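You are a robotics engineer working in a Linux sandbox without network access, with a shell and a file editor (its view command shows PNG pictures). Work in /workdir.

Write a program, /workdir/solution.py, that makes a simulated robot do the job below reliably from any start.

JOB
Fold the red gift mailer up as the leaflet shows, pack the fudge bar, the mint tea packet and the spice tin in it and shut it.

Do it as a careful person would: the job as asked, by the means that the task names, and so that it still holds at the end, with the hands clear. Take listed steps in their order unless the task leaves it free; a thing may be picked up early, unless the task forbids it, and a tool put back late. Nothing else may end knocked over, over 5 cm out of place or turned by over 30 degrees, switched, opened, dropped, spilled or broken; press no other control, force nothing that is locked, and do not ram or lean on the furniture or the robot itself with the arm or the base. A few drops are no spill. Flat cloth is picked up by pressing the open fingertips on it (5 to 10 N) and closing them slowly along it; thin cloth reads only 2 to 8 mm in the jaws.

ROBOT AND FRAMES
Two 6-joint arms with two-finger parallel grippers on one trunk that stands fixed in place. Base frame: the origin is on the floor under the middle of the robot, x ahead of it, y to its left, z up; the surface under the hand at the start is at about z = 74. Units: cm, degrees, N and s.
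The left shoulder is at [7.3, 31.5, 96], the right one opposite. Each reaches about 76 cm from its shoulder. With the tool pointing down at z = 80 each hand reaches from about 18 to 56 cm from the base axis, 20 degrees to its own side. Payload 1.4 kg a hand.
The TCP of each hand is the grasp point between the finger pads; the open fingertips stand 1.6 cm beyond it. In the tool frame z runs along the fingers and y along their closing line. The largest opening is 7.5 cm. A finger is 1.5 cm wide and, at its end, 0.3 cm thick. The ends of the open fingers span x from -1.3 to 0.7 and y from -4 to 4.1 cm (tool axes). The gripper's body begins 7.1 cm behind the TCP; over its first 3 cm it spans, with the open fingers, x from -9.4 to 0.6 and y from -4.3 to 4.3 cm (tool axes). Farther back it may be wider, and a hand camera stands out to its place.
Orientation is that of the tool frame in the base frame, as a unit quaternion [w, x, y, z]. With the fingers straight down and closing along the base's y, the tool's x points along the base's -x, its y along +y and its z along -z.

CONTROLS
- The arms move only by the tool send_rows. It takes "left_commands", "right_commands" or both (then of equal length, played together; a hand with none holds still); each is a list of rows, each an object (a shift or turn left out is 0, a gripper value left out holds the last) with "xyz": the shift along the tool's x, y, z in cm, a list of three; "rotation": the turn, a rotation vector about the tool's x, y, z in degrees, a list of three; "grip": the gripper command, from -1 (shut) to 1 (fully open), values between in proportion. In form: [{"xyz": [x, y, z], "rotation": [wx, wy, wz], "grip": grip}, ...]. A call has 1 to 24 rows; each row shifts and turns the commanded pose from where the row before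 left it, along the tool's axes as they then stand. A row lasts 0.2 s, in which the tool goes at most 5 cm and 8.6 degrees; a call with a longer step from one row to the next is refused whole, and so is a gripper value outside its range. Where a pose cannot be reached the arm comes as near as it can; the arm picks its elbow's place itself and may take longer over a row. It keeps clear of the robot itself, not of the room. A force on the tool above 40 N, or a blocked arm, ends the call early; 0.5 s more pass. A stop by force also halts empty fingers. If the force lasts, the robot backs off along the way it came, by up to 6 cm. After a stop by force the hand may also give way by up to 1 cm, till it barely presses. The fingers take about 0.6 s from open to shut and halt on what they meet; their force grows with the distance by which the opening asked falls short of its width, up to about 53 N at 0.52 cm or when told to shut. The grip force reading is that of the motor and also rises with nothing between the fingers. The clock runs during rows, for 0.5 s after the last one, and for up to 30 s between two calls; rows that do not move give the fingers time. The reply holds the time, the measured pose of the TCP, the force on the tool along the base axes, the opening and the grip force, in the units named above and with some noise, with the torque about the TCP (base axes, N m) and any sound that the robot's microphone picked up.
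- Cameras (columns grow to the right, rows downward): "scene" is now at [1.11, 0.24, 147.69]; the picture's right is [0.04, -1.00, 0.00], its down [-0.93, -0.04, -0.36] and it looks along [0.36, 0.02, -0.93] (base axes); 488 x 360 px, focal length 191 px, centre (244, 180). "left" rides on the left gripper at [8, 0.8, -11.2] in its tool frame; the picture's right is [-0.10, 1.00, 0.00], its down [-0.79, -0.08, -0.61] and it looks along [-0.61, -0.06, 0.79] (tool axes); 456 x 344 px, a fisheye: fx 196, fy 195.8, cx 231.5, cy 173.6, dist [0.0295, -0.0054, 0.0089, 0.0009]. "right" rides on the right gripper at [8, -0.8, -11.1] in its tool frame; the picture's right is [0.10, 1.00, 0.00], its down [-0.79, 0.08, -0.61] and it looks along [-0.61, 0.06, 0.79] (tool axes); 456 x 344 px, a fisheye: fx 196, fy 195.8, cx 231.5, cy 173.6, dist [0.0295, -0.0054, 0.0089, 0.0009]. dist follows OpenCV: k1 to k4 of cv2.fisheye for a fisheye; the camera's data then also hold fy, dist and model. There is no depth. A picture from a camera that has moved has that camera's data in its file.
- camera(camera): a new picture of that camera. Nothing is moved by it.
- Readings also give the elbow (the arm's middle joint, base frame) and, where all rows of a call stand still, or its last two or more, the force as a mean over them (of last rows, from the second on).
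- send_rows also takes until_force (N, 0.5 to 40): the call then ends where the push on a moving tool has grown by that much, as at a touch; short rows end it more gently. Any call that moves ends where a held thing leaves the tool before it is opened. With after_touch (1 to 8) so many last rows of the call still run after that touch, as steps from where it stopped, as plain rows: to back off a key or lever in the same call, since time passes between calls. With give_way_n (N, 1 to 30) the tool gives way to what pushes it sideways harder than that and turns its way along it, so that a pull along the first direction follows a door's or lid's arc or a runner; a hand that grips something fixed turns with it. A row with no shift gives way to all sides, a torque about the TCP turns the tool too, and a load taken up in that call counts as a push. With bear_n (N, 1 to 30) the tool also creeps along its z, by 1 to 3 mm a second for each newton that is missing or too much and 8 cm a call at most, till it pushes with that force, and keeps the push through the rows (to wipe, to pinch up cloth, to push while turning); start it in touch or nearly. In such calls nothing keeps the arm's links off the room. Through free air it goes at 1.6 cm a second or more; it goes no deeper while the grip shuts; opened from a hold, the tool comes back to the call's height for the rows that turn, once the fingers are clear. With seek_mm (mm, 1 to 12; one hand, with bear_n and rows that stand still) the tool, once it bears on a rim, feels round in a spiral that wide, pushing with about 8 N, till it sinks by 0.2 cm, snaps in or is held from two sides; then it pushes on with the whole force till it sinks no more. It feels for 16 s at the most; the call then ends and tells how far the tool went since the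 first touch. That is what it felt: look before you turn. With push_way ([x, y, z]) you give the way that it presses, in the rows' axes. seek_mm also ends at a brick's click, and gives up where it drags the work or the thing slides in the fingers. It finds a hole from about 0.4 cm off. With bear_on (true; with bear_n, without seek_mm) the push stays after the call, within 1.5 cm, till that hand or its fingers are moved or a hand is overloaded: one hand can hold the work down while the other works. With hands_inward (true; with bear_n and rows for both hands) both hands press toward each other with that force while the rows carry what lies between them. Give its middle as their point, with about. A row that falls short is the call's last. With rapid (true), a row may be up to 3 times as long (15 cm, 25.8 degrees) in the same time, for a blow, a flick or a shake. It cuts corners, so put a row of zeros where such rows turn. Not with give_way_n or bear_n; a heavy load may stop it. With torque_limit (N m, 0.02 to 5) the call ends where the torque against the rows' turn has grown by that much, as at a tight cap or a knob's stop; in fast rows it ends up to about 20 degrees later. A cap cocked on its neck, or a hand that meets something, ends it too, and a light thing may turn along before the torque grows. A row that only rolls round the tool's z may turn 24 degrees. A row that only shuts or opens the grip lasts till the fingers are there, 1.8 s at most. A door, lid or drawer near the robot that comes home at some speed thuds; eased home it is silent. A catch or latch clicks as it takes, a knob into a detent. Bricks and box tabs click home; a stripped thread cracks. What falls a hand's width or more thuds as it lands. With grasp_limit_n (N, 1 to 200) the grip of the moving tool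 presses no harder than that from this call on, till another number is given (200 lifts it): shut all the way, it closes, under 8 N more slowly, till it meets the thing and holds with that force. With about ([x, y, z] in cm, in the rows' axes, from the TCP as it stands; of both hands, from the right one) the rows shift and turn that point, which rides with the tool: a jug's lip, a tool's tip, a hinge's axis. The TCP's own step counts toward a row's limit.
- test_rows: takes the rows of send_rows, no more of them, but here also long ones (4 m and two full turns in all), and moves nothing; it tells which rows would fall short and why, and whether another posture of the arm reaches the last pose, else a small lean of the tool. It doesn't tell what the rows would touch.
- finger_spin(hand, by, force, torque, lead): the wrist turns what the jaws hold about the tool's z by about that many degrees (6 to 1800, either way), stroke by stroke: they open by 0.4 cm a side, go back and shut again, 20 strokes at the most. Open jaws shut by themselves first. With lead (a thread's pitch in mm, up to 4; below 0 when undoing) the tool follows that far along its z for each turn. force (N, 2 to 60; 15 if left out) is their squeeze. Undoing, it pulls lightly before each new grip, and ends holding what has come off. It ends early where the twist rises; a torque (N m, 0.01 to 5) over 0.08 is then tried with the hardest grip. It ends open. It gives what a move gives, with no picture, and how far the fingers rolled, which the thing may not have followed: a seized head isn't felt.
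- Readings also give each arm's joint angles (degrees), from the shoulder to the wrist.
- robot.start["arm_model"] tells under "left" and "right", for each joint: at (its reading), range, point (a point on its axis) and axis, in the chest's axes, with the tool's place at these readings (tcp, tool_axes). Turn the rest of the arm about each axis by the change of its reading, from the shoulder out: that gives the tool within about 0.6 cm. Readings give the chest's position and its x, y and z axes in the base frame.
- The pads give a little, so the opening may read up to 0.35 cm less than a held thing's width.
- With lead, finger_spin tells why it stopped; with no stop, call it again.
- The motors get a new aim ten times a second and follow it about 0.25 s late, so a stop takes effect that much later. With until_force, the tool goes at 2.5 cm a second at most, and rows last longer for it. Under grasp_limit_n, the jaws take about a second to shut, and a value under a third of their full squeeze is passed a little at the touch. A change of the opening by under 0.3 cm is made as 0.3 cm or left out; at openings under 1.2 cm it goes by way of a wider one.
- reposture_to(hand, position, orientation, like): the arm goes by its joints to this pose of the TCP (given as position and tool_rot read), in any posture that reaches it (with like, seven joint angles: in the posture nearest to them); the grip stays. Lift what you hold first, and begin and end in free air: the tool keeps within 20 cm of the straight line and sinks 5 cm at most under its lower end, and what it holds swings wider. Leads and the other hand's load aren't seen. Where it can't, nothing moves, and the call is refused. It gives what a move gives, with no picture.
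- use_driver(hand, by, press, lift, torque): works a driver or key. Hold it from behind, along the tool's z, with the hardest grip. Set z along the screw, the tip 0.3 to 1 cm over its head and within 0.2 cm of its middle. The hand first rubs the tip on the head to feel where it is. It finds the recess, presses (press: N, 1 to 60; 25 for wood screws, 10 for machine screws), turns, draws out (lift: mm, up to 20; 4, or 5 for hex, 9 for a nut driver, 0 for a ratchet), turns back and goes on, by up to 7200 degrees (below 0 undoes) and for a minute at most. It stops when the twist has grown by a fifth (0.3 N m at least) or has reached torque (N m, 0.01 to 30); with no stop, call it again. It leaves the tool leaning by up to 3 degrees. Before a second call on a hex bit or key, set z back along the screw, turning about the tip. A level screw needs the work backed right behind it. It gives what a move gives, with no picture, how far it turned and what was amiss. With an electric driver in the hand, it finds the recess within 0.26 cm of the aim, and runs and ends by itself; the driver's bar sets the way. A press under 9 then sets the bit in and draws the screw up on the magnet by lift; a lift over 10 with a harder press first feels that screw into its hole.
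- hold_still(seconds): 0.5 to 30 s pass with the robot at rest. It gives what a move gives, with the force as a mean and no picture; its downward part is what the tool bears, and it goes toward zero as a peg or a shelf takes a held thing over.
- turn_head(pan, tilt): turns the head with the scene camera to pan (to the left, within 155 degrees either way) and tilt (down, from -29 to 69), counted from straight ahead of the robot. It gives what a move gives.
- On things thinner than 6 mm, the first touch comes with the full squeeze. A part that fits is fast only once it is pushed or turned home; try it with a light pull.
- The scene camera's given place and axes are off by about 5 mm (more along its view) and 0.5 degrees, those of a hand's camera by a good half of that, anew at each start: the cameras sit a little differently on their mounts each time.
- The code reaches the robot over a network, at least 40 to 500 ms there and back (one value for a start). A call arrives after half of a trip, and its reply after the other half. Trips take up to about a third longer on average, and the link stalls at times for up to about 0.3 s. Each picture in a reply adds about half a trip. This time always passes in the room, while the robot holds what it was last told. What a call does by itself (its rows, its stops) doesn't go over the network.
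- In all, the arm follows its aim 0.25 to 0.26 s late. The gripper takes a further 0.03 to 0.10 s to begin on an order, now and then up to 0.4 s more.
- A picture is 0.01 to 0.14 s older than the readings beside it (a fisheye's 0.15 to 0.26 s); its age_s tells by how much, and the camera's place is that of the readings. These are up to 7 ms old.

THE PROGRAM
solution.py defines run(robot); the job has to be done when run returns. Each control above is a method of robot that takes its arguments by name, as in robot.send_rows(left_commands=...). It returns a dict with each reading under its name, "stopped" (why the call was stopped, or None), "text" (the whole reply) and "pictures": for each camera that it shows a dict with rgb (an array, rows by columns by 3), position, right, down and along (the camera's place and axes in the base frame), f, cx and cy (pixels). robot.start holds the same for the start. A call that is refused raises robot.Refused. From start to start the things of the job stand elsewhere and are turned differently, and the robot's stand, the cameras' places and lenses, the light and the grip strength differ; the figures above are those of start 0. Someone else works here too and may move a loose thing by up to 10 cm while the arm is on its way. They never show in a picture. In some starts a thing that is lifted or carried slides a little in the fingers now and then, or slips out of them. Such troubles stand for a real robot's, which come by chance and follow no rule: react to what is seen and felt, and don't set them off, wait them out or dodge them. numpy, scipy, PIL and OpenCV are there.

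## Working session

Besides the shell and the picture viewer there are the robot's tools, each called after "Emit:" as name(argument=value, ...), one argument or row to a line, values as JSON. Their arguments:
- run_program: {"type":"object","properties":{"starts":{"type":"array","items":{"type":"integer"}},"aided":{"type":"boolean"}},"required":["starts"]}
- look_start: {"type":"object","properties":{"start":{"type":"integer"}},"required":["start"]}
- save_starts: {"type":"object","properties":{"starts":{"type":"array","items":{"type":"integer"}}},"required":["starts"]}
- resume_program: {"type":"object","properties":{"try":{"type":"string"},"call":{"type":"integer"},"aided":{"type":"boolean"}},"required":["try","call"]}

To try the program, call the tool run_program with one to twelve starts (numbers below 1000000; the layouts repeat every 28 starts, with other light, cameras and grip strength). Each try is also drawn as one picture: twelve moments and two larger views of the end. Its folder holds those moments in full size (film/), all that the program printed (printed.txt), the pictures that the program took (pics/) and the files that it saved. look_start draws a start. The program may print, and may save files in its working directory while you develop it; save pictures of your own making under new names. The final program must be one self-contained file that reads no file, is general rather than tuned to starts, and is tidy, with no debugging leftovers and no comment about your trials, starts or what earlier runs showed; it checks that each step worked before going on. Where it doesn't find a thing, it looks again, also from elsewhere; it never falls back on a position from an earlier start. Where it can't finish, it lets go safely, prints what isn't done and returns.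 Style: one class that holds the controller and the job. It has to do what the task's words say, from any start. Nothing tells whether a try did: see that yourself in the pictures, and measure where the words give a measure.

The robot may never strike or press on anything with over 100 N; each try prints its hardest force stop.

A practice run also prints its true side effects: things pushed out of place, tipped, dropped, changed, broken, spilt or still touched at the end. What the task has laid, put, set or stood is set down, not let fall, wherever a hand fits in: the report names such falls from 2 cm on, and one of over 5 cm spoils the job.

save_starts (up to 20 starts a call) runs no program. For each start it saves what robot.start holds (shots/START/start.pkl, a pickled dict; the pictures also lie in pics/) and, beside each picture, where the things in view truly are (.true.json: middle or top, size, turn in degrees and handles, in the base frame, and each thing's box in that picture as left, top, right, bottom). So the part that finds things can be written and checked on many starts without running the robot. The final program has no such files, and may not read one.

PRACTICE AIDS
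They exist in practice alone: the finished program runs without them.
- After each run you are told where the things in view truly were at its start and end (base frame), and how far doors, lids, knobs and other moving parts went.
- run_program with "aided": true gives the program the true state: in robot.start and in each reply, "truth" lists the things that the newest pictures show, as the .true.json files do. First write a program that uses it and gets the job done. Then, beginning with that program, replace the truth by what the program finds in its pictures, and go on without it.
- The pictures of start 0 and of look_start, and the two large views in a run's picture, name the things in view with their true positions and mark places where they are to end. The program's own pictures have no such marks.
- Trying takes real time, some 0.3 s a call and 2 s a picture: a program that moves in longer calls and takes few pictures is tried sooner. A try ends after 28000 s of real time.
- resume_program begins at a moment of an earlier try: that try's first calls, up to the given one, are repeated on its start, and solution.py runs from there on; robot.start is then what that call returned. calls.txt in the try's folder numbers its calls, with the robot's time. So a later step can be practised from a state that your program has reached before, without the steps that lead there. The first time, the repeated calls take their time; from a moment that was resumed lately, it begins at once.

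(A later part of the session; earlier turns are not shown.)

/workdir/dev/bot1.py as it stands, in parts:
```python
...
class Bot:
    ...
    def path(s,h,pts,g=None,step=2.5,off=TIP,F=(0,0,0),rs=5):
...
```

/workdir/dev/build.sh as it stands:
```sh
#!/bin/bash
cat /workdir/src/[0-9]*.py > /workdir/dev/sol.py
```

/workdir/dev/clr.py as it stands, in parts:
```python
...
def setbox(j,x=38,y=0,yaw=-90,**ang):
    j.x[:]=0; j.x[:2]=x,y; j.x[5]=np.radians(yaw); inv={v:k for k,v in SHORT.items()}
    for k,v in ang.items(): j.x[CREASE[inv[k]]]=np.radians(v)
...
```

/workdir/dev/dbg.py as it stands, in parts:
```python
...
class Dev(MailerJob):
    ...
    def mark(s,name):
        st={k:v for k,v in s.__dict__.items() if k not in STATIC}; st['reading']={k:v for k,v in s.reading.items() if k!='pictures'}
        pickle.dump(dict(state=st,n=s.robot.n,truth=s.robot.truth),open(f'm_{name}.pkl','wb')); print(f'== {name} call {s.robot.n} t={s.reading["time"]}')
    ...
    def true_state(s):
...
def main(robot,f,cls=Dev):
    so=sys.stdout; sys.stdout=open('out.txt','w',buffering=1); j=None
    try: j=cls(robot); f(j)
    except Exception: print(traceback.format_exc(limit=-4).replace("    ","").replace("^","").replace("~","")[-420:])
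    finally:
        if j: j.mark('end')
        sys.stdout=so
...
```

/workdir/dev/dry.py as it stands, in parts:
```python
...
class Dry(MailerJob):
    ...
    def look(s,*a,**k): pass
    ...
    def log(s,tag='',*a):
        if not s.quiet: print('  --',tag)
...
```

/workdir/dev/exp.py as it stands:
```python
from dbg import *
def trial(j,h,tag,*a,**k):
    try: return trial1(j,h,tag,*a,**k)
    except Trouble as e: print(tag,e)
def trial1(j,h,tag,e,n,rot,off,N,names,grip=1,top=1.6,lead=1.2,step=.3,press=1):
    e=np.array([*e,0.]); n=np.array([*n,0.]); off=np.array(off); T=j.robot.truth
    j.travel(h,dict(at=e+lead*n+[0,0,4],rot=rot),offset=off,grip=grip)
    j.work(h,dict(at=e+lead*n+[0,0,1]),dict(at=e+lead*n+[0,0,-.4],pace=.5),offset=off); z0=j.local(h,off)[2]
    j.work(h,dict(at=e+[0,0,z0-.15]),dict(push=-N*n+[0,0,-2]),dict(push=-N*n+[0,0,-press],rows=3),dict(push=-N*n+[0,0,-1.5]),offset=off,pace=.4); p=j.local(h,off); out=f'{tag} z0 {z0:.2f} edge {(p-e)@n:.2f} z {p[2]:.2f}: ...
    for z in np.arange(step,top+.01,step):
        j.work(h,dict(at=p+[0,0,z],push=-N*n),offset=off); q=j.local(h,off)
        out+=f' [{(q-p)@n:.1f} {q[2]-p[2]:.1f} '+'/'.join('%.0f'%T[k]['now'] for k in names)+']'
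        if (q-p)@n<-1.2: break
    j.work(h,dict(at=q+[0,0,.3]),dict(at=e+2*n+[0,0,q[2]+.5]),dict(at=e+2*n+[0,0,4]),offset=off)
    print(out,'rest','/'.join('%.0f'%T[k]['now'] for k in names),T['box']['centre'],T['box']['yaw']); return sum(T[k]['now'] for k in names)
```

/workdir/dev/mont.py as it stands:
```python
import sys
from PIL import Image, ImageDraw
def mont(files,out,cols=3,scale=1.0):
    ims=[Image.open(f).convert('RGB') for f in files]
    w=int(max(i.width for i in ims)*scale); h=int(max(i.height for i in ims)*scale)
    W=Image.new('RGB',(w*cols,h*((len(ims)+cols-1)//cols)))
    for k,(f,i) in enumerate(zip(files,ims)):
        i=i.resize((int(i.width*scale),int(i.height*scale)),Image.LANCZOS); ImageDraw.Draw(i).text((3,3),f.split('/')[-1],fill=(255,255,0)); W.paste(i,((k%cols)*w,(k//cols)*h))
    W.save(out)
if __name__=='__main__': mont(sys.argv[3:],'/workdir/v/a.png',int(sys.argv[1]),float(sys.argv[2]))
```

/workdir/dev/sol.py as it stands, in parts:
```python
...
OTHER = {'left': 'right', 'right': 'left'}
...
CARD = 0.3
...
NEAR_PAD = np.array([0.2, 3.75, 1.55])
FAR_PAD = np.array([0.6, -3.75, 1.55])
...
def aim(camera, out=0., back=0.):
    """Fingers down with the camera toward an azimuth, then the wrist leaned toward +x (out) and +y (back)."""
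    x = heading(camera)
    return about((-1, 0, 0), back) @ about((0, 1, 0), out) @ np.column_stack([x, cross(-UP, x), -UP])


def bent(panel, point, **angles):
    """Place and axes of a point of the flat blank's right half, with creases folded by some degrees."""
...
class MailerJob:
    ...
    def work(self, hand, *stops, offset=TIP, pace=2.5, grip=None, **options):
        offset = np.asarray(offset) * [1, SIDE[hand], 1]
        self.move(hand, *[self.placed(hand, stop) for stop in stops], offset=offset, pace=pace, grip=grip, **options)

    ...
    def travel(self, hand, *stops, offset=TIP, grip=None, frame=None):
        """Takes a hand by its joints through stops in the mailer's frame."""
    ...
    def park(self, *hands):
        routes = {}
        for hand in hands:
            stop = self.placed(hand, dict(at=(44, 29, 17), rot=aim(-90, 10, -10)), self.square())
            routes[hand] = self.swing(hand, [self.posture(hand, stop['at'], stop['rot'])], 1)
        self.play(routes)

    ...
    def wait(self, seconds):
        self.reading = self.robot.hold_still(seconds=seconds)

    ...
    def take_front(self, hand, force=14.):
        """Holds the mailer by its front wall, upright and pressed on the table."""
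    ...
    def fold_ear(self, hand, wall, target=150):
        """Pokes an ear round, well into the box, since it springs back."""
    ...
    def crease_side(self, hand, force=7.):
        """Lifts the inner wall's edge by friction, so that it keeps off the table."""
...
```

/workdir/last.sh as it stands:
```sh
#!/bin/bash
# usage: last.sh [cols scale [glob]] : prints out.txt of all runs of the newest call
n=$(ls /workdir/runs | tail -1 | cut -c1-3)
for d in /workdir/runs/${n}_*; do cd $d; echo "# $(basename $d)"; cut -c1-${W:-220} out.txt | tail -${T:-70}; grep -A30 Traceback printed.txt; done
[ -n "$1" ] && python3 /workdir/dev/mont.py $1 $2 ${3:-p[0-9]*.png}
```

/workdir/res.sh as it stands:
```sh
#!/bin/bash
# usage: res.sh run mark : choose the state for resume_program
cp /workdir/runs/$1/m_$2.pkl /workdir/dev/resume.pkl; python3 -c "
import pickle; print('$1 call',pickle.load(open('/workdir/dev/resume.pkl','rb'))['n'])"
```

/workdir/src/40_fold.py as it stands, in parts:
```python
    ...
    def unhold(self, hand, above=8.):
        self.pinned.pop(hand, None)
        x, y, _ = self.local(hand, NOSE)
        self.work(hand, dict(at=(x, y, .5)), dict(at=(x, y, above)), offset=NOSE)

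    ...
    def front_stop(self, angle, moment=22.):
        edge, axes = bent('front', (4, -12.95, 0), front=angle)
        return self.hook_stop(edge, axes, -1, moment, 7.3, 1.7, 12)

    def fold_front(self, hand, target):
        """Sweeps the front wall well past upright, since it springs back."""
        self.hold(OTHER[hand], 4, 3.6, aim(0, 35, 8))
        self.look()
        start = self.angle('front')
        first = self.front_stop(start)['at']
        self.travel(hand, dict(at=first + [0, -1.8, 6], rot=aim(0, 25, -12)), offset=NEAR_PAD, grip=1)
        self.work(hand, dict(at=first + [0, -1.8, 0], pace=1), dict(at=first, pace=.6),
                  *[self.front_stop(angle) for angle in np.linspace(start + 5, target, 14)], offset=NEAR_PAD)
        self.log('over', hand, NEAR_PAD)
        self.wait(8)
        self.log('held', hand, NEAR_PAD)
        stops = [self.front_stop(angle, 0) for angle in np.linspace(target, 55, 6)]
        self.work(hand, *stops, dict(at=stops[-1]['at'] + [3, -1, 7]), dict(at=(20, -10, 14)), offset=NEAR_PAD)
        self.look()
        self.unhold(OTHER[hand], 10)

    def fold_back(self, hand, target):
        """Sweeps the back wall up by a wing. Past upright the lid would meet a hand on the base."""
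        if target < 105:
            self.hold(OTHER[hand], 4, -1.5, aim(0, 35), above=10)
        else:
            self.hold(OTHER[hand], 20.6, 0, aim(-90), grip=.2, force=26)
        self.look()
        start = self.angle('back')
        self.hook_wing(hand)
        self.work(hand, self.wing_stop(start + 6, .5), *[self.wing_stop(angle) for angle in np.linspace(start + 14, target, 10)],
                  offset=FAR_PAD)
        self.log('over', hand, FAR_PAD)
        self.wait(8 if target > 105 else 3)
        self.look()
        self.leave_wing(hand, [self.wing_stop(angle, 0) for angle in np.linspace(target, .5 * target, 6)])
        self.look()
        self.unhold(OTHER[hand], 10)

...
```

Emit:
resume_program(
  try="039_start12",
  call=128,
  aided=true,
)

```text
start 12: the program ran to its end; ended at 318 s after 2 calls; force stops 0; side effects: treats is still touched; picture: runs/042_start12/film.png
truly, at the start (base frame, cm): red gift mailer middle [42.2, 1.8, 74.1], turned -96.0 degrees; fudge bar middle [56.1, 19.9, 74.9], turned 15.0 degrees; red gift mailer inside top [42.6, 1.8, 74.3], turned -96.0 degrees; mint tea packet middle [46.1, 33.8, 74.9], turned 78.0 degrees; spice tin middle [44.4, -36.0, 74.9], turned -123.0 degrees; red gift mailer right front ear middle [31.9, -8.7, 74.1], turned to -0.0 degrees (shut 90.0, open 0.0); red gift mailer right wall top middle [40.5, -15.1, 74.1], turned to 0.0 degrees (shut 90.0, open 0.0); red gift mailer right outer wall middle [40.9, -11.1, 74.1], turned to -0.0 degrees (shut 90.0, open 0.0); red gift mailer right inner wall middle [40.1, -19.0, 74.1], turned to 0.0 degrees (shut 90.0, open 0.0); red gift mailer front wall middle [33.0, 2.8, 74.1], turned to -0.0 degrees (shut 90.0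, open 0.0); red gift mailer right back ear middle [50.1, -10.6, 74.1], turned to 0.0 degrees (shut 90.0, open 0.0); red gift mailer back wall middle [51.5, 0.8, 74.1], turned to -0.0 degrees (shut 90.0, open 0.0); red gift mailer left front ear middle [34.3, 14.2, 74.1], turned to -0.0 degrees (shut 90.0, open 0.0); red gift mailer right lid wing middle [59.4, -11.0, 74.1], turned to 0.0 degrees (shut 90.0, open 0.0); red gift mailer left outer wall middle [43.6, 14.7, 74.1], turned to -0.0 degrees (shut 90.0, open 0.0); red gift mailer lid middle [60.6, -0.1, 74.1], turned to -0.0 degrees (shut 90.0, open 0.0)
truly, at the end (base frame, cm): red gift mailer middle [37.1, 1.5, 74.1], turned -91.0 degrees; fudge bar middle [56.2, 19.9, 74.9], turned 15.0 degrees; red gift mailer inside top [37.5, 1.5, 74.3], turned -91.0 degrees; mint tea packet middle [46.1, 33.8, 74.9], turned 78.0 degrees; spice tin middle [44.4, -36.0, 74.9], turned -123.0 degrees; red gift mailer front wall middle [29.9, 1.6, 77.4], turned to 64.5 degrees (shut 90.0, open 0.0); red gift mailer right front ear middle [32.1, -7.7, 78.4], turned to 81.8 degrees (shut 90.0, open 0.0); red gift mailer left front ear middle [30.1, 13.2, 77.3], turned to -1.1 degrees (shut 90.0, open 0.0); red gift mailer left outer wall middle [37.3, 14.5, 74.2], turned to 0.0 degrees (shut 90.0, open 0.0); red gift mailer back wall middle [44.7, 1.4, 77.3], turned to 58.5 degrees (shut 90.0, open 0.0); red gift mailer left back ear middle [44.8, 13.0, 77.1], turned to -1.0 degrees (shut 90.0, open 0.0); red gift mailer left wall top middle [37.4, 18.5, 74.2], turned to -0.1 degrees (shut 90.0, open 0.0); red gift mailer right outer wall middle [36.9, -11.5, 74.2], turned to 0.0 degrees (shut 90.0, open 0.0); red gift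 mailer right wall top middle [36.9, -15.4, 74.2], turned to -0.0 degrees (shut 90.0, open 0.0); red gift mailer right inner wall middle [36.8, -19.4, 74.2], turned to 0.0 degrees (shut 90.0, open 0.0); red gift mailer right back ear middle [42.4, -8.1, 78.4], turned to 76.2 degrees (shut 90.0, open 0.0)
truly, parts that move: red gift mailer right front ear turns from 90 (shut) to 0 (open) degrees: -0 at the start, -0 to 81.8 on the way, 81.8 at the end; red gift mailer right wall top turns from 90 (shut) to 0 (open) degrees: 0 at the start, 0 to 0 on the way, -0 at the end; red gift mailer right outer wall turns from 90 (shut) to 0 (open) degrees: -0 at the start, -0 to -0 on the way, 0 at the end; red gift mailer right inner wall turns from 90 (shut) to 0 (open) degrees: 0 at the start, 0 to 0 on the way, 0 at the end; red gift mailer front wall turns from 90 (shut) to 0 (open) degrees: -0 at the start, -0 to 64.5 on the way, 64.5 at the end; red gift mailer right back ear turns from 90 (shut) to 0 (open) degrees: 0 at the start, 0 to 76.2 on the way, 76.2 at the end; red gift mailer back wall turns from 90 (shut) to 0 (open) degrees: -0 at the start, -0 to 58.5 on the way, 58.5 at the end; red gift mailer left front ear turns from 90 (shut) to 0 (open) degrees: -0 at the start, -1.1 to -0 on the way, -1.1 at the end
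```

```bash
cd /workdir; W=200 ./last.sh
```

```text
# 042_start12
NOTE 130 right hand out of reach, approached as far as the arm can row 11 (row 11: the arm would meet the robot's body; short by 0.9 cm and 1.0 degrees)
g.py", line 45, in play
MailerJob.play(s,routes,**kw)

  File "/workdir/dev/sol.py", line 264, in play
self.send(poses, **options)

  File "/workdir/dev/sol.py", line 285, in send
raise Trouble(self.reading['stopped'] or f'{short[0]}: {self.reading[short[0]]}')
sol.Trouble: right hand out of reach, approached as far as the arm can: row 11 (row 11: the arm would meet the robot's body; short by 0.9 cm and 1.0 degrees)

== end call 130 t=318.1
```

```bash
cd /workdir; cat > solution.py <<'E'
import sys; sys.path.insert(0,'/workdir/dev')
from exp import *
def job(j):
    h='right'; rot=aim(0,35,-12); A=lambda:np.degrees(j.true_state()[CREASE['front']]).round(1)
    def at(a,s): return dict(at=bent('front',(4,-12.0,s),front=a)[0],pace=.7)
    j.travel(h,dict(at=(18,-8,12),rot=rot),dict(at=(5,-12,9),rot=rot),grip=-1); j.work(h,at(45,-.8))
    for a,t in ((75,0),(88,0),(88,8),(88,30),(100,8)):
        j.work(h,dict(at(a,-.5),push=(0,1.5,0))); m=A()
        if t: j.wait(t)
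        m2=A(); j.work(h,at(50,-.8)); r=A(); j.wait(5); print(a,t,m,m2,'rest',r,A())
    j.work(h,dict(at=(4,-12,10)),dict(at=(4,-3,10)),at(100,1))
    r=A()
    for d,t in ((4,0),(8,0),(8,8),(16,0),(16,8)):
        j.work(h,at(r-d,1.0)); m=A()
        if t: j.wait(t)
        m2=A(); j.work(h,at(100,1)); print(-d,t,m,m2,'rest',A())
def run(robot): main(robot,job)
E
```

```text
(no output)
```

Emit:
resume_program(
  try="039_start12",
  call=128,
  aided=true,
)

```text
start 12: the program ran to its end; ended at 463 s after 33 calls; force stops 0; side effects: treats is still touched; picture: runs/043_start12/film.png
truly, at the start (base frame, cm): red gift mailer middle [42.2, 1.8, 74.1], turned -96.0 degrees; fudge bar middle [56.1, 19.9, 74.9], turned 15.0 degrees; red gift mailer inside top [42.6, 1.8, 74.3], turned -96.0 degrees; mint tea packet middle [46.1, 33.8, 74.9], turned 78.0 degrees; spice tin middle [44.4, -36.0, 74.9], turned -123.0 degrees; red gift mailer right front ear middle [31.9, -8.7, 74.1], turned to -0.0 degrees (shut 90.0, open 0.0); red gift mailer right wall top middle [40.5, -15.1, 74.1], turned to 0.0 degrees (shut 90.0, open 0.0); red gift mailer right outer wall middle [40.9, -11.1, 74.1], turned to -0.0 degrees (shut 90.0, open 0.0); red gift mailer right inner wall middle [40.1, -19.0, 74.1], turned to 0.0 degrees (shut 90.0, open 0.0); red gift mailer front wall middle [33.0, 2.8, 74.1], turned to -0.0 degrees (shut 90.0, open 0.0); red gift mailer right back ear middle [50.1, -10.6, 74.1], turned to 0.0 degrees (shut 90.0, open 0.0); red gift mailer back wall middle [51.5, 0.8, 74.1], turned to -0.0 degrees (shut 90.0, open 0.0); red gift mailer left front ear middle [34.3, 14.2, 74.1], turned to -0.0 degrees (shut 90.0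, open 0.0); red gift mailer right lid wing middle [59.4, -11.0, 74.1], turned to 0.0 degrees (shut 90.0, open 0.0); red gift mailer left outer wall middle [43.6, 14.7, 74.1], turned to -0.0 degrees (shut 90.0, open 0.0); red gift mailer lid middle [60.6, -0.1, 74.1], turned to -0.0 degrees (shut 90.0, open 0.0)
truly, at the end (base frame, cm): red gift mailer middle [37.1, 1.5, 74.1], turned -91.0 degrees; fudge bar middle [56.2, 19.9, 74.9], turned 15.0 degrees; red gift mailer inside top [37.5, 1.5, 74.3], turned -91.0 degrees; mint tea packet middle [46.1, 33.8, 74.9], turned 78.0 degrees; spice tin middle [44.4, -36.0, 74.9], turned -123.0 degrees; red gift mailer right front ear middle [32.5, -7.7, 78.3], turned to 81.8 degrees (shut 90.0, open 0.0); red gift mailer front wall middle [30.2, 1.6, 77.5], turned to 69.4 degrees (shut 90.0, open 0.0); red gift mailer left front ear middle [30.4, 13.2, 77.4], turned to -1.0 degrees (shut 90.0, open 0.0); red gift mailer left outer wall middle [37.3, 14.5, 74.2], turned to 0.0 degrees (shut 90.0, open 0.0); red gift mailer right back ear middle [42.4, -8.1, 78.4], turned to 76.1 degrees (shut 90.0, open 0.0); red gift mailer back wall middle [44.7, 1.4, 77.3], turned to 58.5 degrees (shut 90.0, open 0.0); red gift mailer right outer wall middle [37.0, -11.5, 74.2], turned to 0.0 degrees (shut 90.0, open 0.0); red gift mailer left back ear middle [44.8, 13.0, 77.1], turned to -1.0 degrees (shut 90.0, open 0.0); red gift mailer left wall top middle [37.4, 18.5, 74.2], turned to -0.1 degrees (shut 90.0, open 0.0); red gift mailer right wall top middle [36.9, -15.4, 74.2], turned to -0.0 degrees (shut 90.0, open 0.0); red gift mailer left inner wall middle [37.4, 22.4, 74.1], turned to 0.1 degrees (shut 90.0, open 0.0)
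truly, parts that move: red gift mailer right front ear turns from 90 (shut) to 0 (open) degrees: -0 at the start, -0 to 81.8 on the way, 81.8 at the end; red gift mailer right wall top turns from 90 (shut) to 0 (open) degrees: 0 at the start, 0 to 0 on the way, -0 at the end; red gift mailer right outer wall turns from 90 (shut) to 0 (open) degrees: -0 at the start, -0 to -0 on the way, 0 at the end; red gift mailer right inner wall turns from 90 (shut) to 0 (open) degrees: 0 at the start, 0 to 0 on the way, 0 at the end; red gift mailer front wall turns from 90 (shut) to 0 (open) degrees: -0 at the start, -0 to 92.5 on the way, 69.4 at the end; red gift mailer right back ear turns from 90 (shut) to 0 (open) degrees: 0 at the start, 0 to 76.2 on the way, 76.1 at the end; red gift mailer back wall turns from 90 (shut) to 0 (open) degrees: -0 at the start, -0 to 58.5 on the way, 58.5 at the end; red gift mailer left front ear turns from 90 (shut) to 0 (open) degrees: -0 at the start, -1.1 to -0 on the way, -1 at the end
```

```bash
cd /workdir; W=200 ./last.sh
```

```text
# 043_start12
75 0 81.9 81.9 rest 80.8 80.8
88 0 91.1 91.1 rest 80.8 80.8
88 8 90.7 90.9 rest 80.8 80.8
88 30 91.4 92.0 rest 80.8 80.8
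100 8 92.4 92.5 rest 80.8 80.8
-4 0 79.8 79.8 rest 79.8
-8 0 76.4 76.4 rest 76.4
-8 8 76.1 76.0 rest 75.9
-16 0 70.1 70.1 rest 70.1
-16 8 69.4 69.4 rest 69.4
== end call 161 t=462.9
```

```bash
cd /workdir; cat runs/038_start12/out.txt | cut -c1-170 | tail -24; cat dev/dry.py; cat dev/d1.py
```

```text
72 tipped d 9.9,6.2,22.8 at 10.1,6.3,22.6 F -0,9,2 | 37.7,1.3,77.6 -89 t37 front=37 back=39 lid=7 lo=4 rw=2 ro=4
76 down d 18.9,23.9,4.1 at 19.3,24.4,4.4 F -0,5,-2 | 37.1,1.6,75.3 -91 t12 front=18 back=13
77 look | 37.1,1.6,75.3 -91 t12 front=18 back=13
== b call 77 t=165.6
79 hold 21 d -4.0,3.7,-0.1 at -4.6,3.5,-0.5 F 1,-3,21 | 37.0,1.6,74.1 -91 t0 front=18 back=13 lid=-2
80 look | 37.0,1.6,74.1 -91 t0 front=18 back=13 lid=-2
83 over d 4.0,-1.9,4.3 at 4.3,-2.0,4.3 F 5,-9,6 | 37.0,1.6,74.1 -91 t0 front=135 back=13 lid=-2
84 held d 4.0,-1.9,4.3 at 4.3,-1.9,4.2 F 4,-9,5 | 37.0,1.6,74.1 -91 t0 front=137 back=13 lid=-2 lfe=-4 rfe=-4
86 look | 37.0,1.6,74.1 -91 t0 front=80 back=13 lid=-2
== c call 87 t=199.9
89 hold 19 d -4.0,-1.5,0.3 at -4.4,-2.5,0.2 F -1,-1,23 | 37.1,1.5,74.1 -91 t0 front=81 back=13 lid=-2?
90 look | 37.1,1.5,74.1 -91 t0 front=81 back=13 lid=-2?
94 over d 9.9,9.7,14.8 at 10.0,10.2,15.1 F 0,9,0 | 37.1,1.5,74.1 -91 t0 front=81 back=70 lid=8 rw=3
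96 look | 37.1,1.5,74.1 -91 t0 front=81 back=70 lid=8 rw=3
98 look | 37.1,1.5,74.1 -91 t0 front=81 back=32
== d call 99 t=228.3
101 hold 26 d -20.6,-0.0,0.3 at -20.8,-0.0,0.0 F 2,2,26 | 37.1,1.5,74.2 -91 t0 front=80 back=32
102 look | 37.1,1.5,74.2 -91 t0 front=80 back=32
106 over d 9.9,-6.4,9.4 at 10.1,-6.3,9.4 F -1,6,1 | 37.1,1.5,74.2 -91 t0 front=80 back=136 lid=11 lbe=-2 rw=8
108 look | 37.1,1.5,74.2 -91 t0 front=80 back=137 lid=10 lbe=-4 rw=8
110 look | 37.1,1.5,74.2 -91 t0 front=81 back=78
112 look | 37.1,1.5,74.1 -91 t0 front=81 back=78
== e call 112 t=266.1
== end call 112 t=266.1
# dry run: ideal arms, reports clearances for each play() call
from clr import *
class Dry(MailerJob):
    def __init__(s,start=12):
        class R: pass
        r=R(); r.start=pickle.load(open(f'/workdir/shots/{start}/start.pkl','rb')); s.ready=False; MailerJob.__init__(s,r); s.ready=True
        s.width={h:7.5 for h in HANDS}; s.cq=dict(s.goal); s.tag=''; s.D=[]; s.quiet=True; s.state=None; s.ignore=()
        s.park(*HANDS); s.quiet=False
    def joints(s,h): return s.goal[h] if s.ready else MailerJob.joints(s,h)
    def read_joints(s,h): return s.goal[h] if s.ready else MailerJob.read_joints(s,h)
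    def look(s,*a,**k): pass
    def wait(s,t): pass
    def log(s,tag='',*a):
        if not s.quiet: print('  --',tag)
    def send(s,poses,**k):
        for h,r in poses.items():
            if r[-1][2] is not None: s.width[h]=3.75*(r[-1][2]+1)
    def snap(s,tag=''): s.D.append(picture(s,{h:hand_parts(s,h,s.goal[h],s.width[h]) for h in HANDS},tag))
    def play(s,routes,**k):
        n=max(len(r) for r in routes.values()); worst={}
        def note(kind,P,Q,lim,i):
            for a,A in P.items():
                for b,B in Q.items():
                    if np.any(A.min(0)-B.max(0)>lim) or np.any(B.min(0)-A.max(0)>lim): continue
                    d=gjk(A,B); key=f'{kind}{a}/{SHORT.get(b,b)}'
                    if d<lim:
                        w=worst.setdefault(key,[d,i,i]); w[0]=min(w[0],d); w[2]=i
        for i in range(n):
            for h,rows in routes.items():
                q,g,F,off=rows[min(i,len(rows)-1)]; p,R=s.command(h,q,F,off); s.cq[h],miss=s.solve(h,p,R,q)
                if g is not None: s.width[h]=3.75*(g+1)
                L=s.arms[h]['limits']; m=np.degrees(np.minimum(s.cq[h]-L[:,0],L[:,1]-s.cq[h]))
                if m.min()<3: w=worst.setdefault(f'{h[0]}:limit J{m.argmin()+1}',[m.min(),i,i]); w[2]=i
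                dev=np.linalg.norm(p-s.chain(h,q)[0])
                if dev>13.2: w=worst.setdefault(f'{h[0]}:deviation',[dev,i,i]); w[2]=i
            if s.quiet or (i%2 and i<n-1): continue
            if s.state: s.state(i/(max(n-1,1)))
            A={h:hand_parts(s,h,s.goal[h],s.width[h]) for h in HANDS}; C={h:hand_parts(s,h,s.cq[h],s.width[h]) for h in HANDS}
            note('LR ',A['left'],A['right'],1.5,i); note('CMD ',C['left'],C['right'],2,i); P=panels(s)
            for h in routes:
                if h in s.pinned and len(routes)>1: continue
                note(h[0]+':',{k:v for k,v in A[h].items() if k[0]!='f' or k=='fore'},{**P,**TAB},1,i); note(h[0]+':cmd ',C[h],{'plat':TAB['plat']},2,i)
                note(h[0]+':',{k:v for k,v in A[h].items() if k in('f+','f-')},{k:v for k,v in P.items() if SHORT[k] not in s.ignore and (v[:,2].max()>TABLE+.5)},.5,i)
        if not s.quiet: print(f"{'+'.join(h[0] for h in routes)} {n}:",'; '.join(f'{k} {d:.1f}@{a}-{b}' for k,(d,a,b) in sorted(worst.items(),key=lambda t:t[1][0])[:7]))
from dry import *
j=Dry(); setbox(j,37.1,1.5,-91,front=81,back=78,lfe=90,lbe=90,lo=90,lt=90,li=90)
j.ignore=('front',);j.take_front('left'); setbox(j,37.1,1.5,-91,front=87,back=78)
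j.ignore=('rfe',); j.fold_ear('right','front'); setbox(j,37.1,1.5,-91,front=87,back=78,rfe=90); j.ignore=('rbe',)
j.fold_ear('right','back'); setbox(j,37.1,1.5,-91,front=87,back=78,rbe=90,rfe=90)
j.ignore=(); j.crease_side('right'); j.roll_side('right')
```

```bash
cd /workdir; cat src/20_see.py; cat runs/040_start12/out.txt | cut -c1-190 | tail -32
```

```text
    # ---------------------------------------------------------------- the mailer's model

    def build_model(self):
        """Samples the panels' edges, and draws a map that tells the panel at each place of the flat blank."""
        self.panel_map = np.full((1000, 1100), -1, np.int16)
        points, normals, panels = [], [], []
        self.moved_by = np.zeros((len(NAMES), len(NAMES)), bool)
        for i, (name, (parent, _, _, outline)) in enumerate(PANELS.items()):
            outline = np.array(outline, float)
            cv2.fillPoly(self.panel_map, [np.round((outline + [27.5, 16]) * 320 - 8).astype(np.int32)], i, shift=4)
            if parent:
                self.moved_by[i] = self.moved_by[NAMES.index(parent)]
                self.moved_by[i, i] = True
            for a, b in zip(outline, np.roll(outline, -1, 0)):
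                count = int(np.linalg.norm(b - a) / .7)
                along = unit(b - a)
                for t in (np.arange(count) + 1) / (count + 1):
                    points.append([*(a + (b - a) * t), CARD / 2])
                    normals.append([along[1], -along[0], 0])
                    panels.append(i)
        self.edge_points, self.edge_normals, self.edge_panels = np.array(points), np.array(normals), np.array(panels)

    def frame(self, x=None):
        """Origin and axes of the mailer."""
        x = self.x if x is None else x
        return x[:3] + TABLE * UP, turn([x[3], x[4], 0]) @ turn(x[5] * UP)

    def angle(self, name):
        return np.degrees(self.x[CREASE[name]])

    def unfold(self, x):
        """For each panel the map from the flat blank to the base frame, and the twist of its crease."""
        shift, rot = self.frame(x)
        rots, shifts, twists = [rot], [shift], [np.zeros(6)]
        for name in NAMES[1:]:
            parent, pivot, axis, _ = PANELS[name]
            i, pivot, axis = NAMES.index(parent), np.array([*pivot, CARD / 2]), np.array([*axis, 0.])
            at, way = rots[i] @ pivot + shifts[i], rots[i] @ axis
            rots.append(rots[i] @ turn(axis * x[CREASE[name]]))
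            shifts.append(at - rots[-1] @ pivot)
            twists.append(np.r_[way, cross(at, way)])
        return np.array(rots), np.array(shifts), np.array(twists)

    def cast(self, rots, shifts, origin, rays):
        """The nearest panel (-1 for none) that each ray meets, and its distance."""
        starts = np.einsum('kij,ki->kj', rots, origin - shifts)[:, None]
        ways = rays @ rots
        depth = (CARD / 2 - starts[..., 2]) / np.where(np.abs(ways[..., 2]) < 1e-6, 1e-6, ways[..., 2])
        cells = np.clip((starts[..., :2] + depth[..., None] * ways[..., :2] + [27.5, 16]) * 20, 0, [1099, 999]).astype(int)
        hit = (self.panel_map[cells[..., 1], cells[..., 0]] == np.arange(len(NAMES))[:, None]) & (depth > 0)
        depth = np.where(hit, depth, np.inf)
        return np.where(hit.any(0), depth.argmin(0), -1), depth.min(0)

    # ---------------------------------------------------------------- cameras

    def shoot(self, camera):
        """Takes a picture and keeps with it what the fitting needs."""
        view = dict(self.robot.camera(camera=camera)['pictures'][camera], name=camera)
        view['at'] = np.array(view['position'], float)
        view['axes'] = Rotation.from_matrix(np.column_stack([view['right'], view['down'], view['along']])).as_matrix()
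        view['error'] = np.zeros(7)
        view['arms'] = {hand: (self.joints(hand), self.reading[hand + '_gripper_width']) for hand in HANDS}
        if camera in HANDS:
            view['q'] = self.read_joints(camera)
            view['bend'] = self.bend(camera, view['q'])
            p, rot = self.chain(camera, view['q'])[:2]
            view['at'], view['axes'] = (view['at'] - p) @ rot, rot.T @ view['axes']
        return self.develop(view)

    def develop(self, view):
        rgb = cv2.GaussianBlur(view['rgb'].astype(np.float32), (0, 0), .7)
        view['light'] = np.log(rgb.sum(2) + 20)
        view['red'] = rgb[..., 0] - 1.25 * rgb[..., 1]
        view['redness'] = (rgb[..., 0] - rgb[..., 1]) / (rgb[..., 0] + rgb[..., 1] + 10)
        view['clear'] = self.clear_of_robot(view)
        return view

    def place_camera(self, view, x=None):
        """A view's camera pose, the pose of what carries it, and the twists of its mount and of the view's own error."""
        x = self.x if x is None else x
        name = view['name']
        if name in HANDS:
            p, rot, points, axes = self.chain(name, view['q'] + view['bend'] + x[OFFSET[name]] + view['error'][:6])
        else:
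            p, rot = np.zeros(3), np.eye(3)
        mount = x[MOUNT[name]] + (0 if name in HANDS else view['error'][:6])
        at, look = p + rot @ (view['at'] + mount[:3]), rot @ turn(mount[3:]) @ view['axes']
        mount_twists = np.block([[np.zeros((3, 3)), rot.T], [rot.T, cross(at, rot.T)]])
        return at, look, (p, rot), mount_twists, np.hstack([axes, cross(points, axes)]) if name in HANDS else mount_twists

    def project(self, view, local, x=None):
        """Pixels of points given in a camera's own axes."""
        scale = 1 + (self.x if x is None else x)[LENS[view['name']]]
        if view.get('model') == 'fisheye':
            radius = np.hypot(local[..., 0], local[..., 1]) + 1e-9
            theta = np.minimum(np.arctan2(radius, local[..., 2]), 1.5)
            scale = scale * theta * np.polyval([*view['dist'][::-1], 1], theta ** 2) / radius
        else:
            scale = scale / np.maximum(local[..., 2], 1)
        return local[..., :2] * scale[..., None] * [view['f'], view.get('fy', view['f'])] + [view['cx'], view['cy']]

    def pixels(self, view, points):
        at, look = self.place_camera(view)[:2]
        return self.project(view, (points - at) @ look)

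    def clear_of_robot(self, view):
        """Mask of the pixels that neither the arms nor the fisheye's rim hide."""
        height, width = view['rgb'].shape[:2]
        mask = np.zeros((height, width), np.uint8)
        mask[4:-4, 4:-4] = 1
        if view['name'] in HANDS:
            mask &= cv2.circle(np.zeros_like(mask), (width // 2, height // 2), width // 2 - 10, 1, -1)
        at, look = self.place_camera(view)[:2]
        for hand, (q, opening) in view['arms'].items():
            p, rot, points, _ = self.chain(hand, q)
            own = hand == view['name']
            if own:
                p, rot = self.place_camera(view)[2]
            for hull in self.hand_hulls(opening)[:4 if own else 5]:
                local = (p + hull @ rot.T - at) @ look
                local = np.concatenate([local + (local[:, None] - local) * t for t in (0, .25, .5)]).reshape(-1, 3)
                local = local[unit(local)[:, 2] > .15]
                if len(local) > 2:
                    corners = cv2.convexHull(np.round(self.project(view, local)).astype(np.int32))
                    cv2.fillConvexPoly(mask, corners, 0)
                    cv2.polylines(mask, [corners], True, 0, 7)
            for a, b in [] if own else zip(points[1:5], points[2:6]):
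                for local in (np.linspace(a, b, 10) - at) @ look:
                    if unit(local)[2] > .2:
                        radius = view['f'] * 4.8 / max(np.linalg.norm(local), 6)
                        cv2.circle(mask, tuple(int(v) for v in self.project(view, local)), int(radius), 0, -1)
        return mask

    # ---------------------------------------------------------------- fitting the model to pictures

    def visible_edges(self, view, x, rots, shifts):
        """The model's edge points that a view should show: place, panel, pixel, outward normal and kind."""
        at, look = self.place_camera(view, x)[:2]
        rot, panels = rots[self.edge_panels], self.edge_panels
        middle = np.einsum('nij,nj->ni', rot, self.edge_points) + shifts[panels]
        outward, face = np.einsum('nij,nj->ni', rot, self.edge_normals), rot[:, :, 2]
        distance = np.linalg.norm(middle - at, axis=1)
        ray = (middle - at) / distance[:, None]
        slant = (ray * face).sum(1)
        points = middle - face * np.sign(slant)[:, None] * CARD / 2
        across = unit(cross(ray, cross(face, outward)))
        across *= np.sign((across * outward).sum(1))[:, None]
        pixel = self.project(view, (points - at) @ look, x)
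        along = unit(self.project(view, (points + .05 * cross(face, outward) - at) @ look, x) - pixel)
        normal = along[:, ::-1] * [1, -1]
        normal *= np.sign(((self.project(view, (points + .05 * across - at) @ look, x) - pixel) * normal).sum(1))[:, None]
        margin = across * (2.5 / view['f'])
        inside, _ = self.cast(rots, shifts, at, ray - margin)
        outside, behind = self.cast(rots, shifts, at, ray + margin)
        beyond, _ = self.cast(rots, shifts, at, ray + 2 * margin)
        contrast = np.abs((face * rots[outside, :, 2]).sum(1)) < .8
        silhouette = (outside < 0) & (beyond < 0)
        overlap = (outside >= 0) & (outside != panels) & ((behind > distance + 2) | contrast & (behind > distance - 1))
        keep = (inside == panels) & (np.abs(slant) > .12) & (silhouette | overlap) & (((points - at) @ look)[:, 2] > 1)
        for reach in (-3, 3):
            keep &= sample(view['clear'], pixel + reach * normal) > 0
        return points[keep], panels[keep], pixel[keep], normal[keep], silhouette[keep]

    def edge_strength(self, view, pixel, normal, silhouette, steps):
        """How much each place along the normals looks like the edge: red to not red, or a step of light."""
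        places = pixel[:, None] + steps[:, None] * normal[:, None]
        red, light = sample(view['red'], places), sample(view['light'], places)
        inner = sample(view['red'], places - 2.5 * normal[:, None])
        is_red = sample(view['redness'], places - 2.5 * normal[:, None]) > .3
        stays_red = sample(view['redness'], places + 2.5 * normal[:, None]) > .3
        fall = -gaussian_filter1d(red, 1.2, order=1, mode='nearest') * 6 / np.maximum(inner, 15)
        step = np.abs(gaussian_filter1d(light, 1.2, order=1, mode='nearest')) * 30
        strength = np.where(silhouette[:, None], fall * ~stays_red, np.minimum(step, .6 + .1 * step) * stays_red)
        return strength * is_red * (sample(view['clear'], places) > 0)

    def best_step(self, strength, steps, reach):
        """Offset of the likeliest edge along each normal, and its strength."""
        peaks = (strength[:, 1:-1] >= strength[:, :-2]) & (strength[:, 1:-1] >= strength[:, 2:])
        best = (peaks * strength[:, 1:-1] * np.exp(-.5 * (steps[1:-1] / reach) ** 2)).argmax(1) + 1
        before, peak, after = (strength[np.arange(len(best)), best + k] for k in (-1, 0, 1))
        between = np.clip(.5 * (after - before) / np.maximum(2 * peak - before - after, 1e-6), -.5, .5)
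        return steps[best] + .5 * between, peak

    def finger_edges(self, view, x, steps, reach):
        """Matches the open fingers' outlines, which tell how the camera sits on the hand."""
        at, look, (p, rot) = self.place_camera(view, x)[:3]
        points, normals = [], []
        for side in (1, -1):
            for i, (a, b) in enumerate(np.array(FINGER_EDGES) * [1, side, 1]):
                line = p + np.linspace(a, b, 2 + int(np.linalg.norm(b - a) / .5)) @ rot.T
                pixel = self.project(view, (line - at) @ look, x)
                normal = unit(np.gradient(pixel, axis=0))[:, ::-1] * [1, -1]
                points.append(line)
                normals.append(normal * np.sign(normal[:, :1]) * side * (1 if i < 2 else -1))
        points, normal = np.vstack(points), np.vstack(normals)
        places = self.project(view, (points - at) @ look, x)[:, None] + steps[:, None] * normal[:, None]
        rise = gaussian_filter1d(sample(view['rgb'][..., 0].astype(np.float32), places), 1.6, order=1, mode='nearest') / 15
        found, strength = self.best_step(rise, steps, reach)
        return points, normal, found, np.clip(2 * strength - .6, 0, 1)

    def wrenches(self, view, x, points, normal):
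        """How far each edge moves along its normal in the picture, for a twist of its point and for the lens."""
        at, look = self.place_camera(view, x)[:2]
        local = (points - at) @ look
        pixel = self.project(view, local, x)
        pull = np.stack([((self.project(view, local + .01 * row, x) - pixel) * normal).sum(1) for row in look], 1) * 100
        return np.hstack([cross(points, pull), pull]), ((pixel - [view['cx'], view['cy']]) * normal).sum(1)

    def fit(self, views, reaches=(6, 4, 3, 2, 1.5, 1.5), start=None, fingers=False):
        """Fits the estimate to the edges in some views. Gives the state, its covariance and the edges' agreement."""
        x = (self.x if start is None else start).copy()
        size = SIZE + 7 * len(views)
        prior = np.zeros((size, size))
        prior[:SIZE, :SIZE] = np.linalg.inv(self.cov)
        for i, view in enumerate(views):
            spread = np.radians([.12, .12, .15, .25, .25, .3]) if view['name'] in HANDS else [.03] * 3 + [.0005] * 3
            own = np.arange(7) + SIZE + 7 * i
            prior[own, own] = np.r_[spread, .3] ** -2.
            view['error'] = np.zeros(7)
        for reach in reaches:
            steps = np.arange(-2 * reach - 1, 2 * reach + 1.1, .5)
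            rots, shifts, twists = self.unfold(x)
            pose_twists = np.block([[np.zeros((3, 3)), np.eye(3)], [np.eye(3), cross(shifts[0], np.eye(3))]])
            normal_matrix = prior.copy()
            gradient = -prior @ np.concatenate([x - self.x] + [view['error'] for view in views])
            seen, matched = np.zeros(len(NAMES)), np.zeros(len(NAMES))
            for i, view in enumerate(views):
                name, own = view['name'], SIZE + 7 * i
                mount_twists, own_twists = self.place_camera(view, x)[3:]
                points, panels, pixel, normal, silhouette = self.visible_edges(view, x, rots, shifts)
                found, strength = self.best_step(self.edge_strength(view, pixel, normal, silhouette, steps), steps, reach)
                miss = found - view['error'][6] * silhouette
                trust = np.clip(3 * strength - .6, 0, 1) * np.where(silhouette, 1, .3)
                wrench, zoom = self.wrenches(view, x, points, normal)
                jac = np.zeros((len(points), size))
                jac[:, POSE] = wrench @ pose_twists.T
                jac[:, 6:22] = (wrench @ twists.T * self.moved_by[panels])[:, 1:]
                jac[:, MOUNT[name]] = -wrench @ mount_twists.T
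                jac[:, own:own + 6] = -wrench @ own_twists.T
                jac[:, own + 6], jac[:, LENS[name]] = silhouette, zoom
                if name in HANDS:
                    jac[:, OFFSET[name]] = jac[:, own:own + 6]
                np.add.at(seen, panels, np.where(silhouette, 1, .3))
                np.add.at(matched, panels, trust * (np.abs(miss) < 1.5))
                if fingers and name in HANDS:
                    points, normal, finger_miss, finger_trust = self.finger_edges(view, x, steps, reach)
                    wrench, zoom = self.wrenches(view, x, points, normal)
                    more = np.zeros((len(points), size))
                    more[:, MOUNT[name]], more[:, LENS[name]] = -wrench @ mount_twists.T, zoom
                    jac, miss, trust = np.vstack([jac, more]), np.r_[miss, finger_miss], np.r_[trust, finger_trust]
                weight = trust / (1 + (miss / (.6 * reach)) ** 2) ** 2 / max(1, .6 * reach) ** 2
                normal_matrix += (jac.T * weight) @ jac
                gradient += jac.T @ (weight * miss)
            step = np.linalg.solve(normal_matrix, gradient)
            x += step[:SIZE]
            for i, view in enumerate(views):
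                view['error'] = view['error'] + step[SIZE + 7 * i:SIZE + 7 * i + 7]
        return dict(x=x, cov=np.linalg.inv(normal_matrix)[:SIZE, :SIZE], seen=seen, matched=matched,
                    share=matched.sum() / (seen.sum() + 1), errors=[view['error'] for view in views])

    def accept(self, views, result):
        self.x, self.cov = result['x'], result['cov']
        for view, error in zip(views, result['errors']):
            view['error'] = error
            if view['name'] in HANDS:
                self.drift[view['name']] = error[:6]

    def doubt(self, shift=0., creases=None):
        """Widens the estimate: the mailer's place by some cm, and creases by some degrees."""
        self.cov[POSE, POSE] += np.diag(np.square([shift, shift, 0, 0, 0, shift / 12]))
        for name, spread in (creases or {}).items():
            self.cov[CREASE[name], CREASE[name]] += np.radians(spread) ** 2

    def table_grid(self, cell, height=CARD):
        xs, ys = np.meshgrid(np.arange(5, 95, cell), np.arange(-70, 70, cell))
        return np.stack([xs, ys, np.full_like(xs, TABLE + height)], -1)

    def search(self, view, turns):
        """Slides and turns the mailer's silhouette over the scene picture; gives the state that covers the red best."""
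        cell, x = .7, self.x.copy()
        grid = self.table_grid(cell)
        pixel = self.pixels(view, grid)
        red = (np.where(sample(view['redness'], pixel) > .3, 1, -1) * sample(view['clear'], pixel)).astype(np.float32)
        red = cv2.copyMakeBorder(red, 48, 48, 48, 48, cv2.BORDER_CONSTANT, value=0)
        at = self.place_camera(view)[0]
        patch = np.stack([*np.meshgrid(np.arange(-48, 49) * cell, np.arange(-48, 49) * cell), np.zeros((97, 97))], -1)
        rays = unit(patch + [x[0], x[1], TABLE + CARD] - at).reshape(-1, 3)
        best = -np.inf, x
        for change in turns:
            trial = x.copy()
            trial[5] += np.radians(change)
            shape = (self.cast(*self.unfold(trial)[:2], at, rays)[0] >= 0).reshape(97, 97).astype(np.float32)
            scores = cv2.matchTemplate(red, shape, cv2.TM_CCORR)
            row, column = np.unravel_index(scores.argmax(), scores.shape)
            if scores[row, column] > best[0]:
                trial[:2] = grid[row, column, :2]
                best = scores[row, column], trial
        return best[1]

127 left d 19.7,2.7,6.1 at 20.0,3.7,6.1 F -0,-2,-0 | 36.9,1.5,74.2 -91 t0 front=88 back=71 rfe=95 rbe=98
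128 look | 36.9,1.5,74.2 -91 t0 front=88 back=71 rfe=95 rbe=98
== b call 128 t=316.6
130 seated d 24.2,-3.0,-0.0 at 24.2,-3.1,0.2 F 8,-6,6 | 36.9,1.5,74.2 -91 t0 front=88 back=71 rfe=95 rbe=98
131 lifted d 19.6,-3.0,7.0 at 18.7,-2.8,6.4 F 3,-2,-1 | 36.9,1.6,74.2 -91 t0 front=88 back=71 rfe=95 rbe=98 ro=7 rt=12 ri=53
134 look | 36.9,1.6,74.2 -91 t0 front=88 back=71 rfe=95 rbe=98 ri=27
== c call 134 t=334.5
136 under d 20.5,-2.5,0.5 at 20.6,-2.4,0.3 F 3,2,-4 | 36.9,1.6,74.2 -91 t0 front=88 back=71 rfe=95 rbe=98 rt=2 ri=29
137 up d 9.9,-2.5,5.1 at 9.5,-2.4,5.4 F 2,4,-5 | 36.9,1.6,74.2 -91 t0 front=88 back=70 rfe=95 rbe=98 ro=86 ri=27
138 fork d 9.9,-2.5,5.0 at 12.7,-1.8,2.9 F 13,5,-7 | 37.2,2.5,74.2 -89 t0 front=88 back=70 rfe=122 rbe=98 ro=91 rt=13 ri=27
139 roll d 9.9,-2.5,5.0 at 8.7,-2.4,5.2 F 4,-5,3 | 37.4,2.9,74.2 -89 t0 front=88 back=70 rfe=100 rbe=98 ro=91 rt=31 ri=55
140 roll d 9.7,-2.5,4.0 at 8.9,-2.4,3.7 F 5,-5,2 | 37.4,2.9,74.2 -89 t0 front=88 back=70 rfe=96 rbe=96 ro=90 rt=34 ri=94
141 close 5 d 7.0,-2.5,2.5 at 5.9,-2.3,2.9 F -2,1,5 | 37.4,2.9,74.2 -89 t0 front=88 back=70 rfe=95 rbe=89 ro=90 rt=31 ri=114
142 close 3 d 8.0,-2.5,2.5 at 6.3,-2.2,2.9 F -7,3,-2 | 37.4,2.9,74.2 -89 t0 front=88 back=70 rfe=93 rbe=89 ro=90 rt=36 ri=117
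143 close 1.8 d 8.6,-2.5,2.5 at 6.8,-2.2,2.9 F -8,5,-0 | 37.4,2.9,74.2 -89 t0 front=88 back=70 rfe=92 rbe=90 ro=90 rt=42 ri=121
145 shut 2.41 d 9.0,-2.5,2.2 at 6.8,-2.3,2.9 F -6,2,0 | 37.4,2.9,74.2 -89 t0 front=88 back=70 rfe=91 rbe=89 ro=90 rt=46 ri=116
146 look | 37.4,2.9,74.2 -89 t0 front=88 back=70 rfe=91 rbe=89 ro=90 rt=46 ri=116
== d call 146 t=358.7
STOP 148 stopped in row 3 (right hand): the held thing left the tool; the commanded pose is now the measured one
utes, **options)

  File "/workdir/dev/dbg.py", line 45, in play
MailerJob.play(s,routes,**kw)

  File "/workdir/dev/sol.py", line 264, in play
self.send(poses, **options)

  File "/workdir/dev/sol.py", line 285, in send
raise Trouble(self.reading['stopped'] or f'{short[0]}: {self.reading[short[0]]}')
sol.Trouble: stopped in row 3 (right hand): the held thing left the tool; the commanded pose is now the measured one

== end call 148 t=362.6
```

```bash
cd /workdir; python3 - <<'E'
import re
p='src/40_fold.py'; s=open(p).read()
old=s[s.index("        stops = [self.front_stop(angle, 0) for angle in np.linspace(target, 55, 6)]"):s.index("    def fold_back(")]
new='''        self.work(hand, *[self.front_stop(angle, 0) for angle in np.linspace(target, 70, 5)], offset=NEAR_PAD)
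        stops = [dict(at=bent('front', (4, -11.9, CARD), front=angle)[0], rot=aim(0, 25, 0), pace=1) for angle in (100, 80, 60, 42)]
        self.work(hand, *stops, offset=FAR_PAD)
        self.log('lowered', hand, FAR_PAD)
        self.work(hand, dict(at=(4, -8, 6)), dict(at=(7, -7, 11)), dict(at=(20, -4, 14)), offset=FAR_PAD)
        self.look()
        self.unhold(OTHER[hand], 10)

'''
s=s.replace(old,new); open(p,'w').write(s)
E
bash dev/build.sh; cat > dev/d1.py <<'E'
from dry import *
j=Dry(); setbox(j,37.1,1.5,-91,front=18,back=13)
j.ignore=('front',);j.fold_front('right',140); setbox(j,37.1,1.5,-91,front=50,back=40); j.park('left','right')
j.ignore=('rw','lid'); j.fold_back('right',152)
E
cd dev; python3 d1.py
```

```text
l 14: 
l 10: 
  -- hold 21
r 14: 
r+l 30: LR rail/rail 1.1@29-29; LR rail/f- 1.1@28-29; LR f-/f- 1.3@28-29; LR f+/f- 1.4@29-29
  -- over
  -- held
r+l 9: LR rail/rail 1.1@0-0; LR rail/f- 1.1@0-2; LR f-/f- 1.3@0-0; LR f+/f- 1.4@0-0
r+l 12: r:cmd f+/plat 1.6@11-11
  -- lowered
r+l 11: 
l 9: 
l+r 14: 
l 8: 
l 11: 
  -- hold 26
r 12: 
r+l 9: 
r+l 35: 
  -- over
r+l 17: 
l 10: 
```

```bash
cd /workdir; cat > solution.py <<'E'
import sys; sys.path.insert(0,'/workdir/dev')
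from exp import *
def job(j):
    j.fold_front('right',140); j.mark('c')
    j.fold_back('right',72); j.mark('d')
    j.fold_back('right',152); j.mark('e')
    j.take_front('left'); j.look(); j.mark('f')
    j.fold_ear('right','back',165); j.fold_ear('right','front',156); j.look(); j.mark('g')
    j.crease_side('right'); j.look(); j.mark('h')
def run(robot): main(robot,job)
E
./res.sh 038_start12 b
```

```text
038_start12 call 77
```

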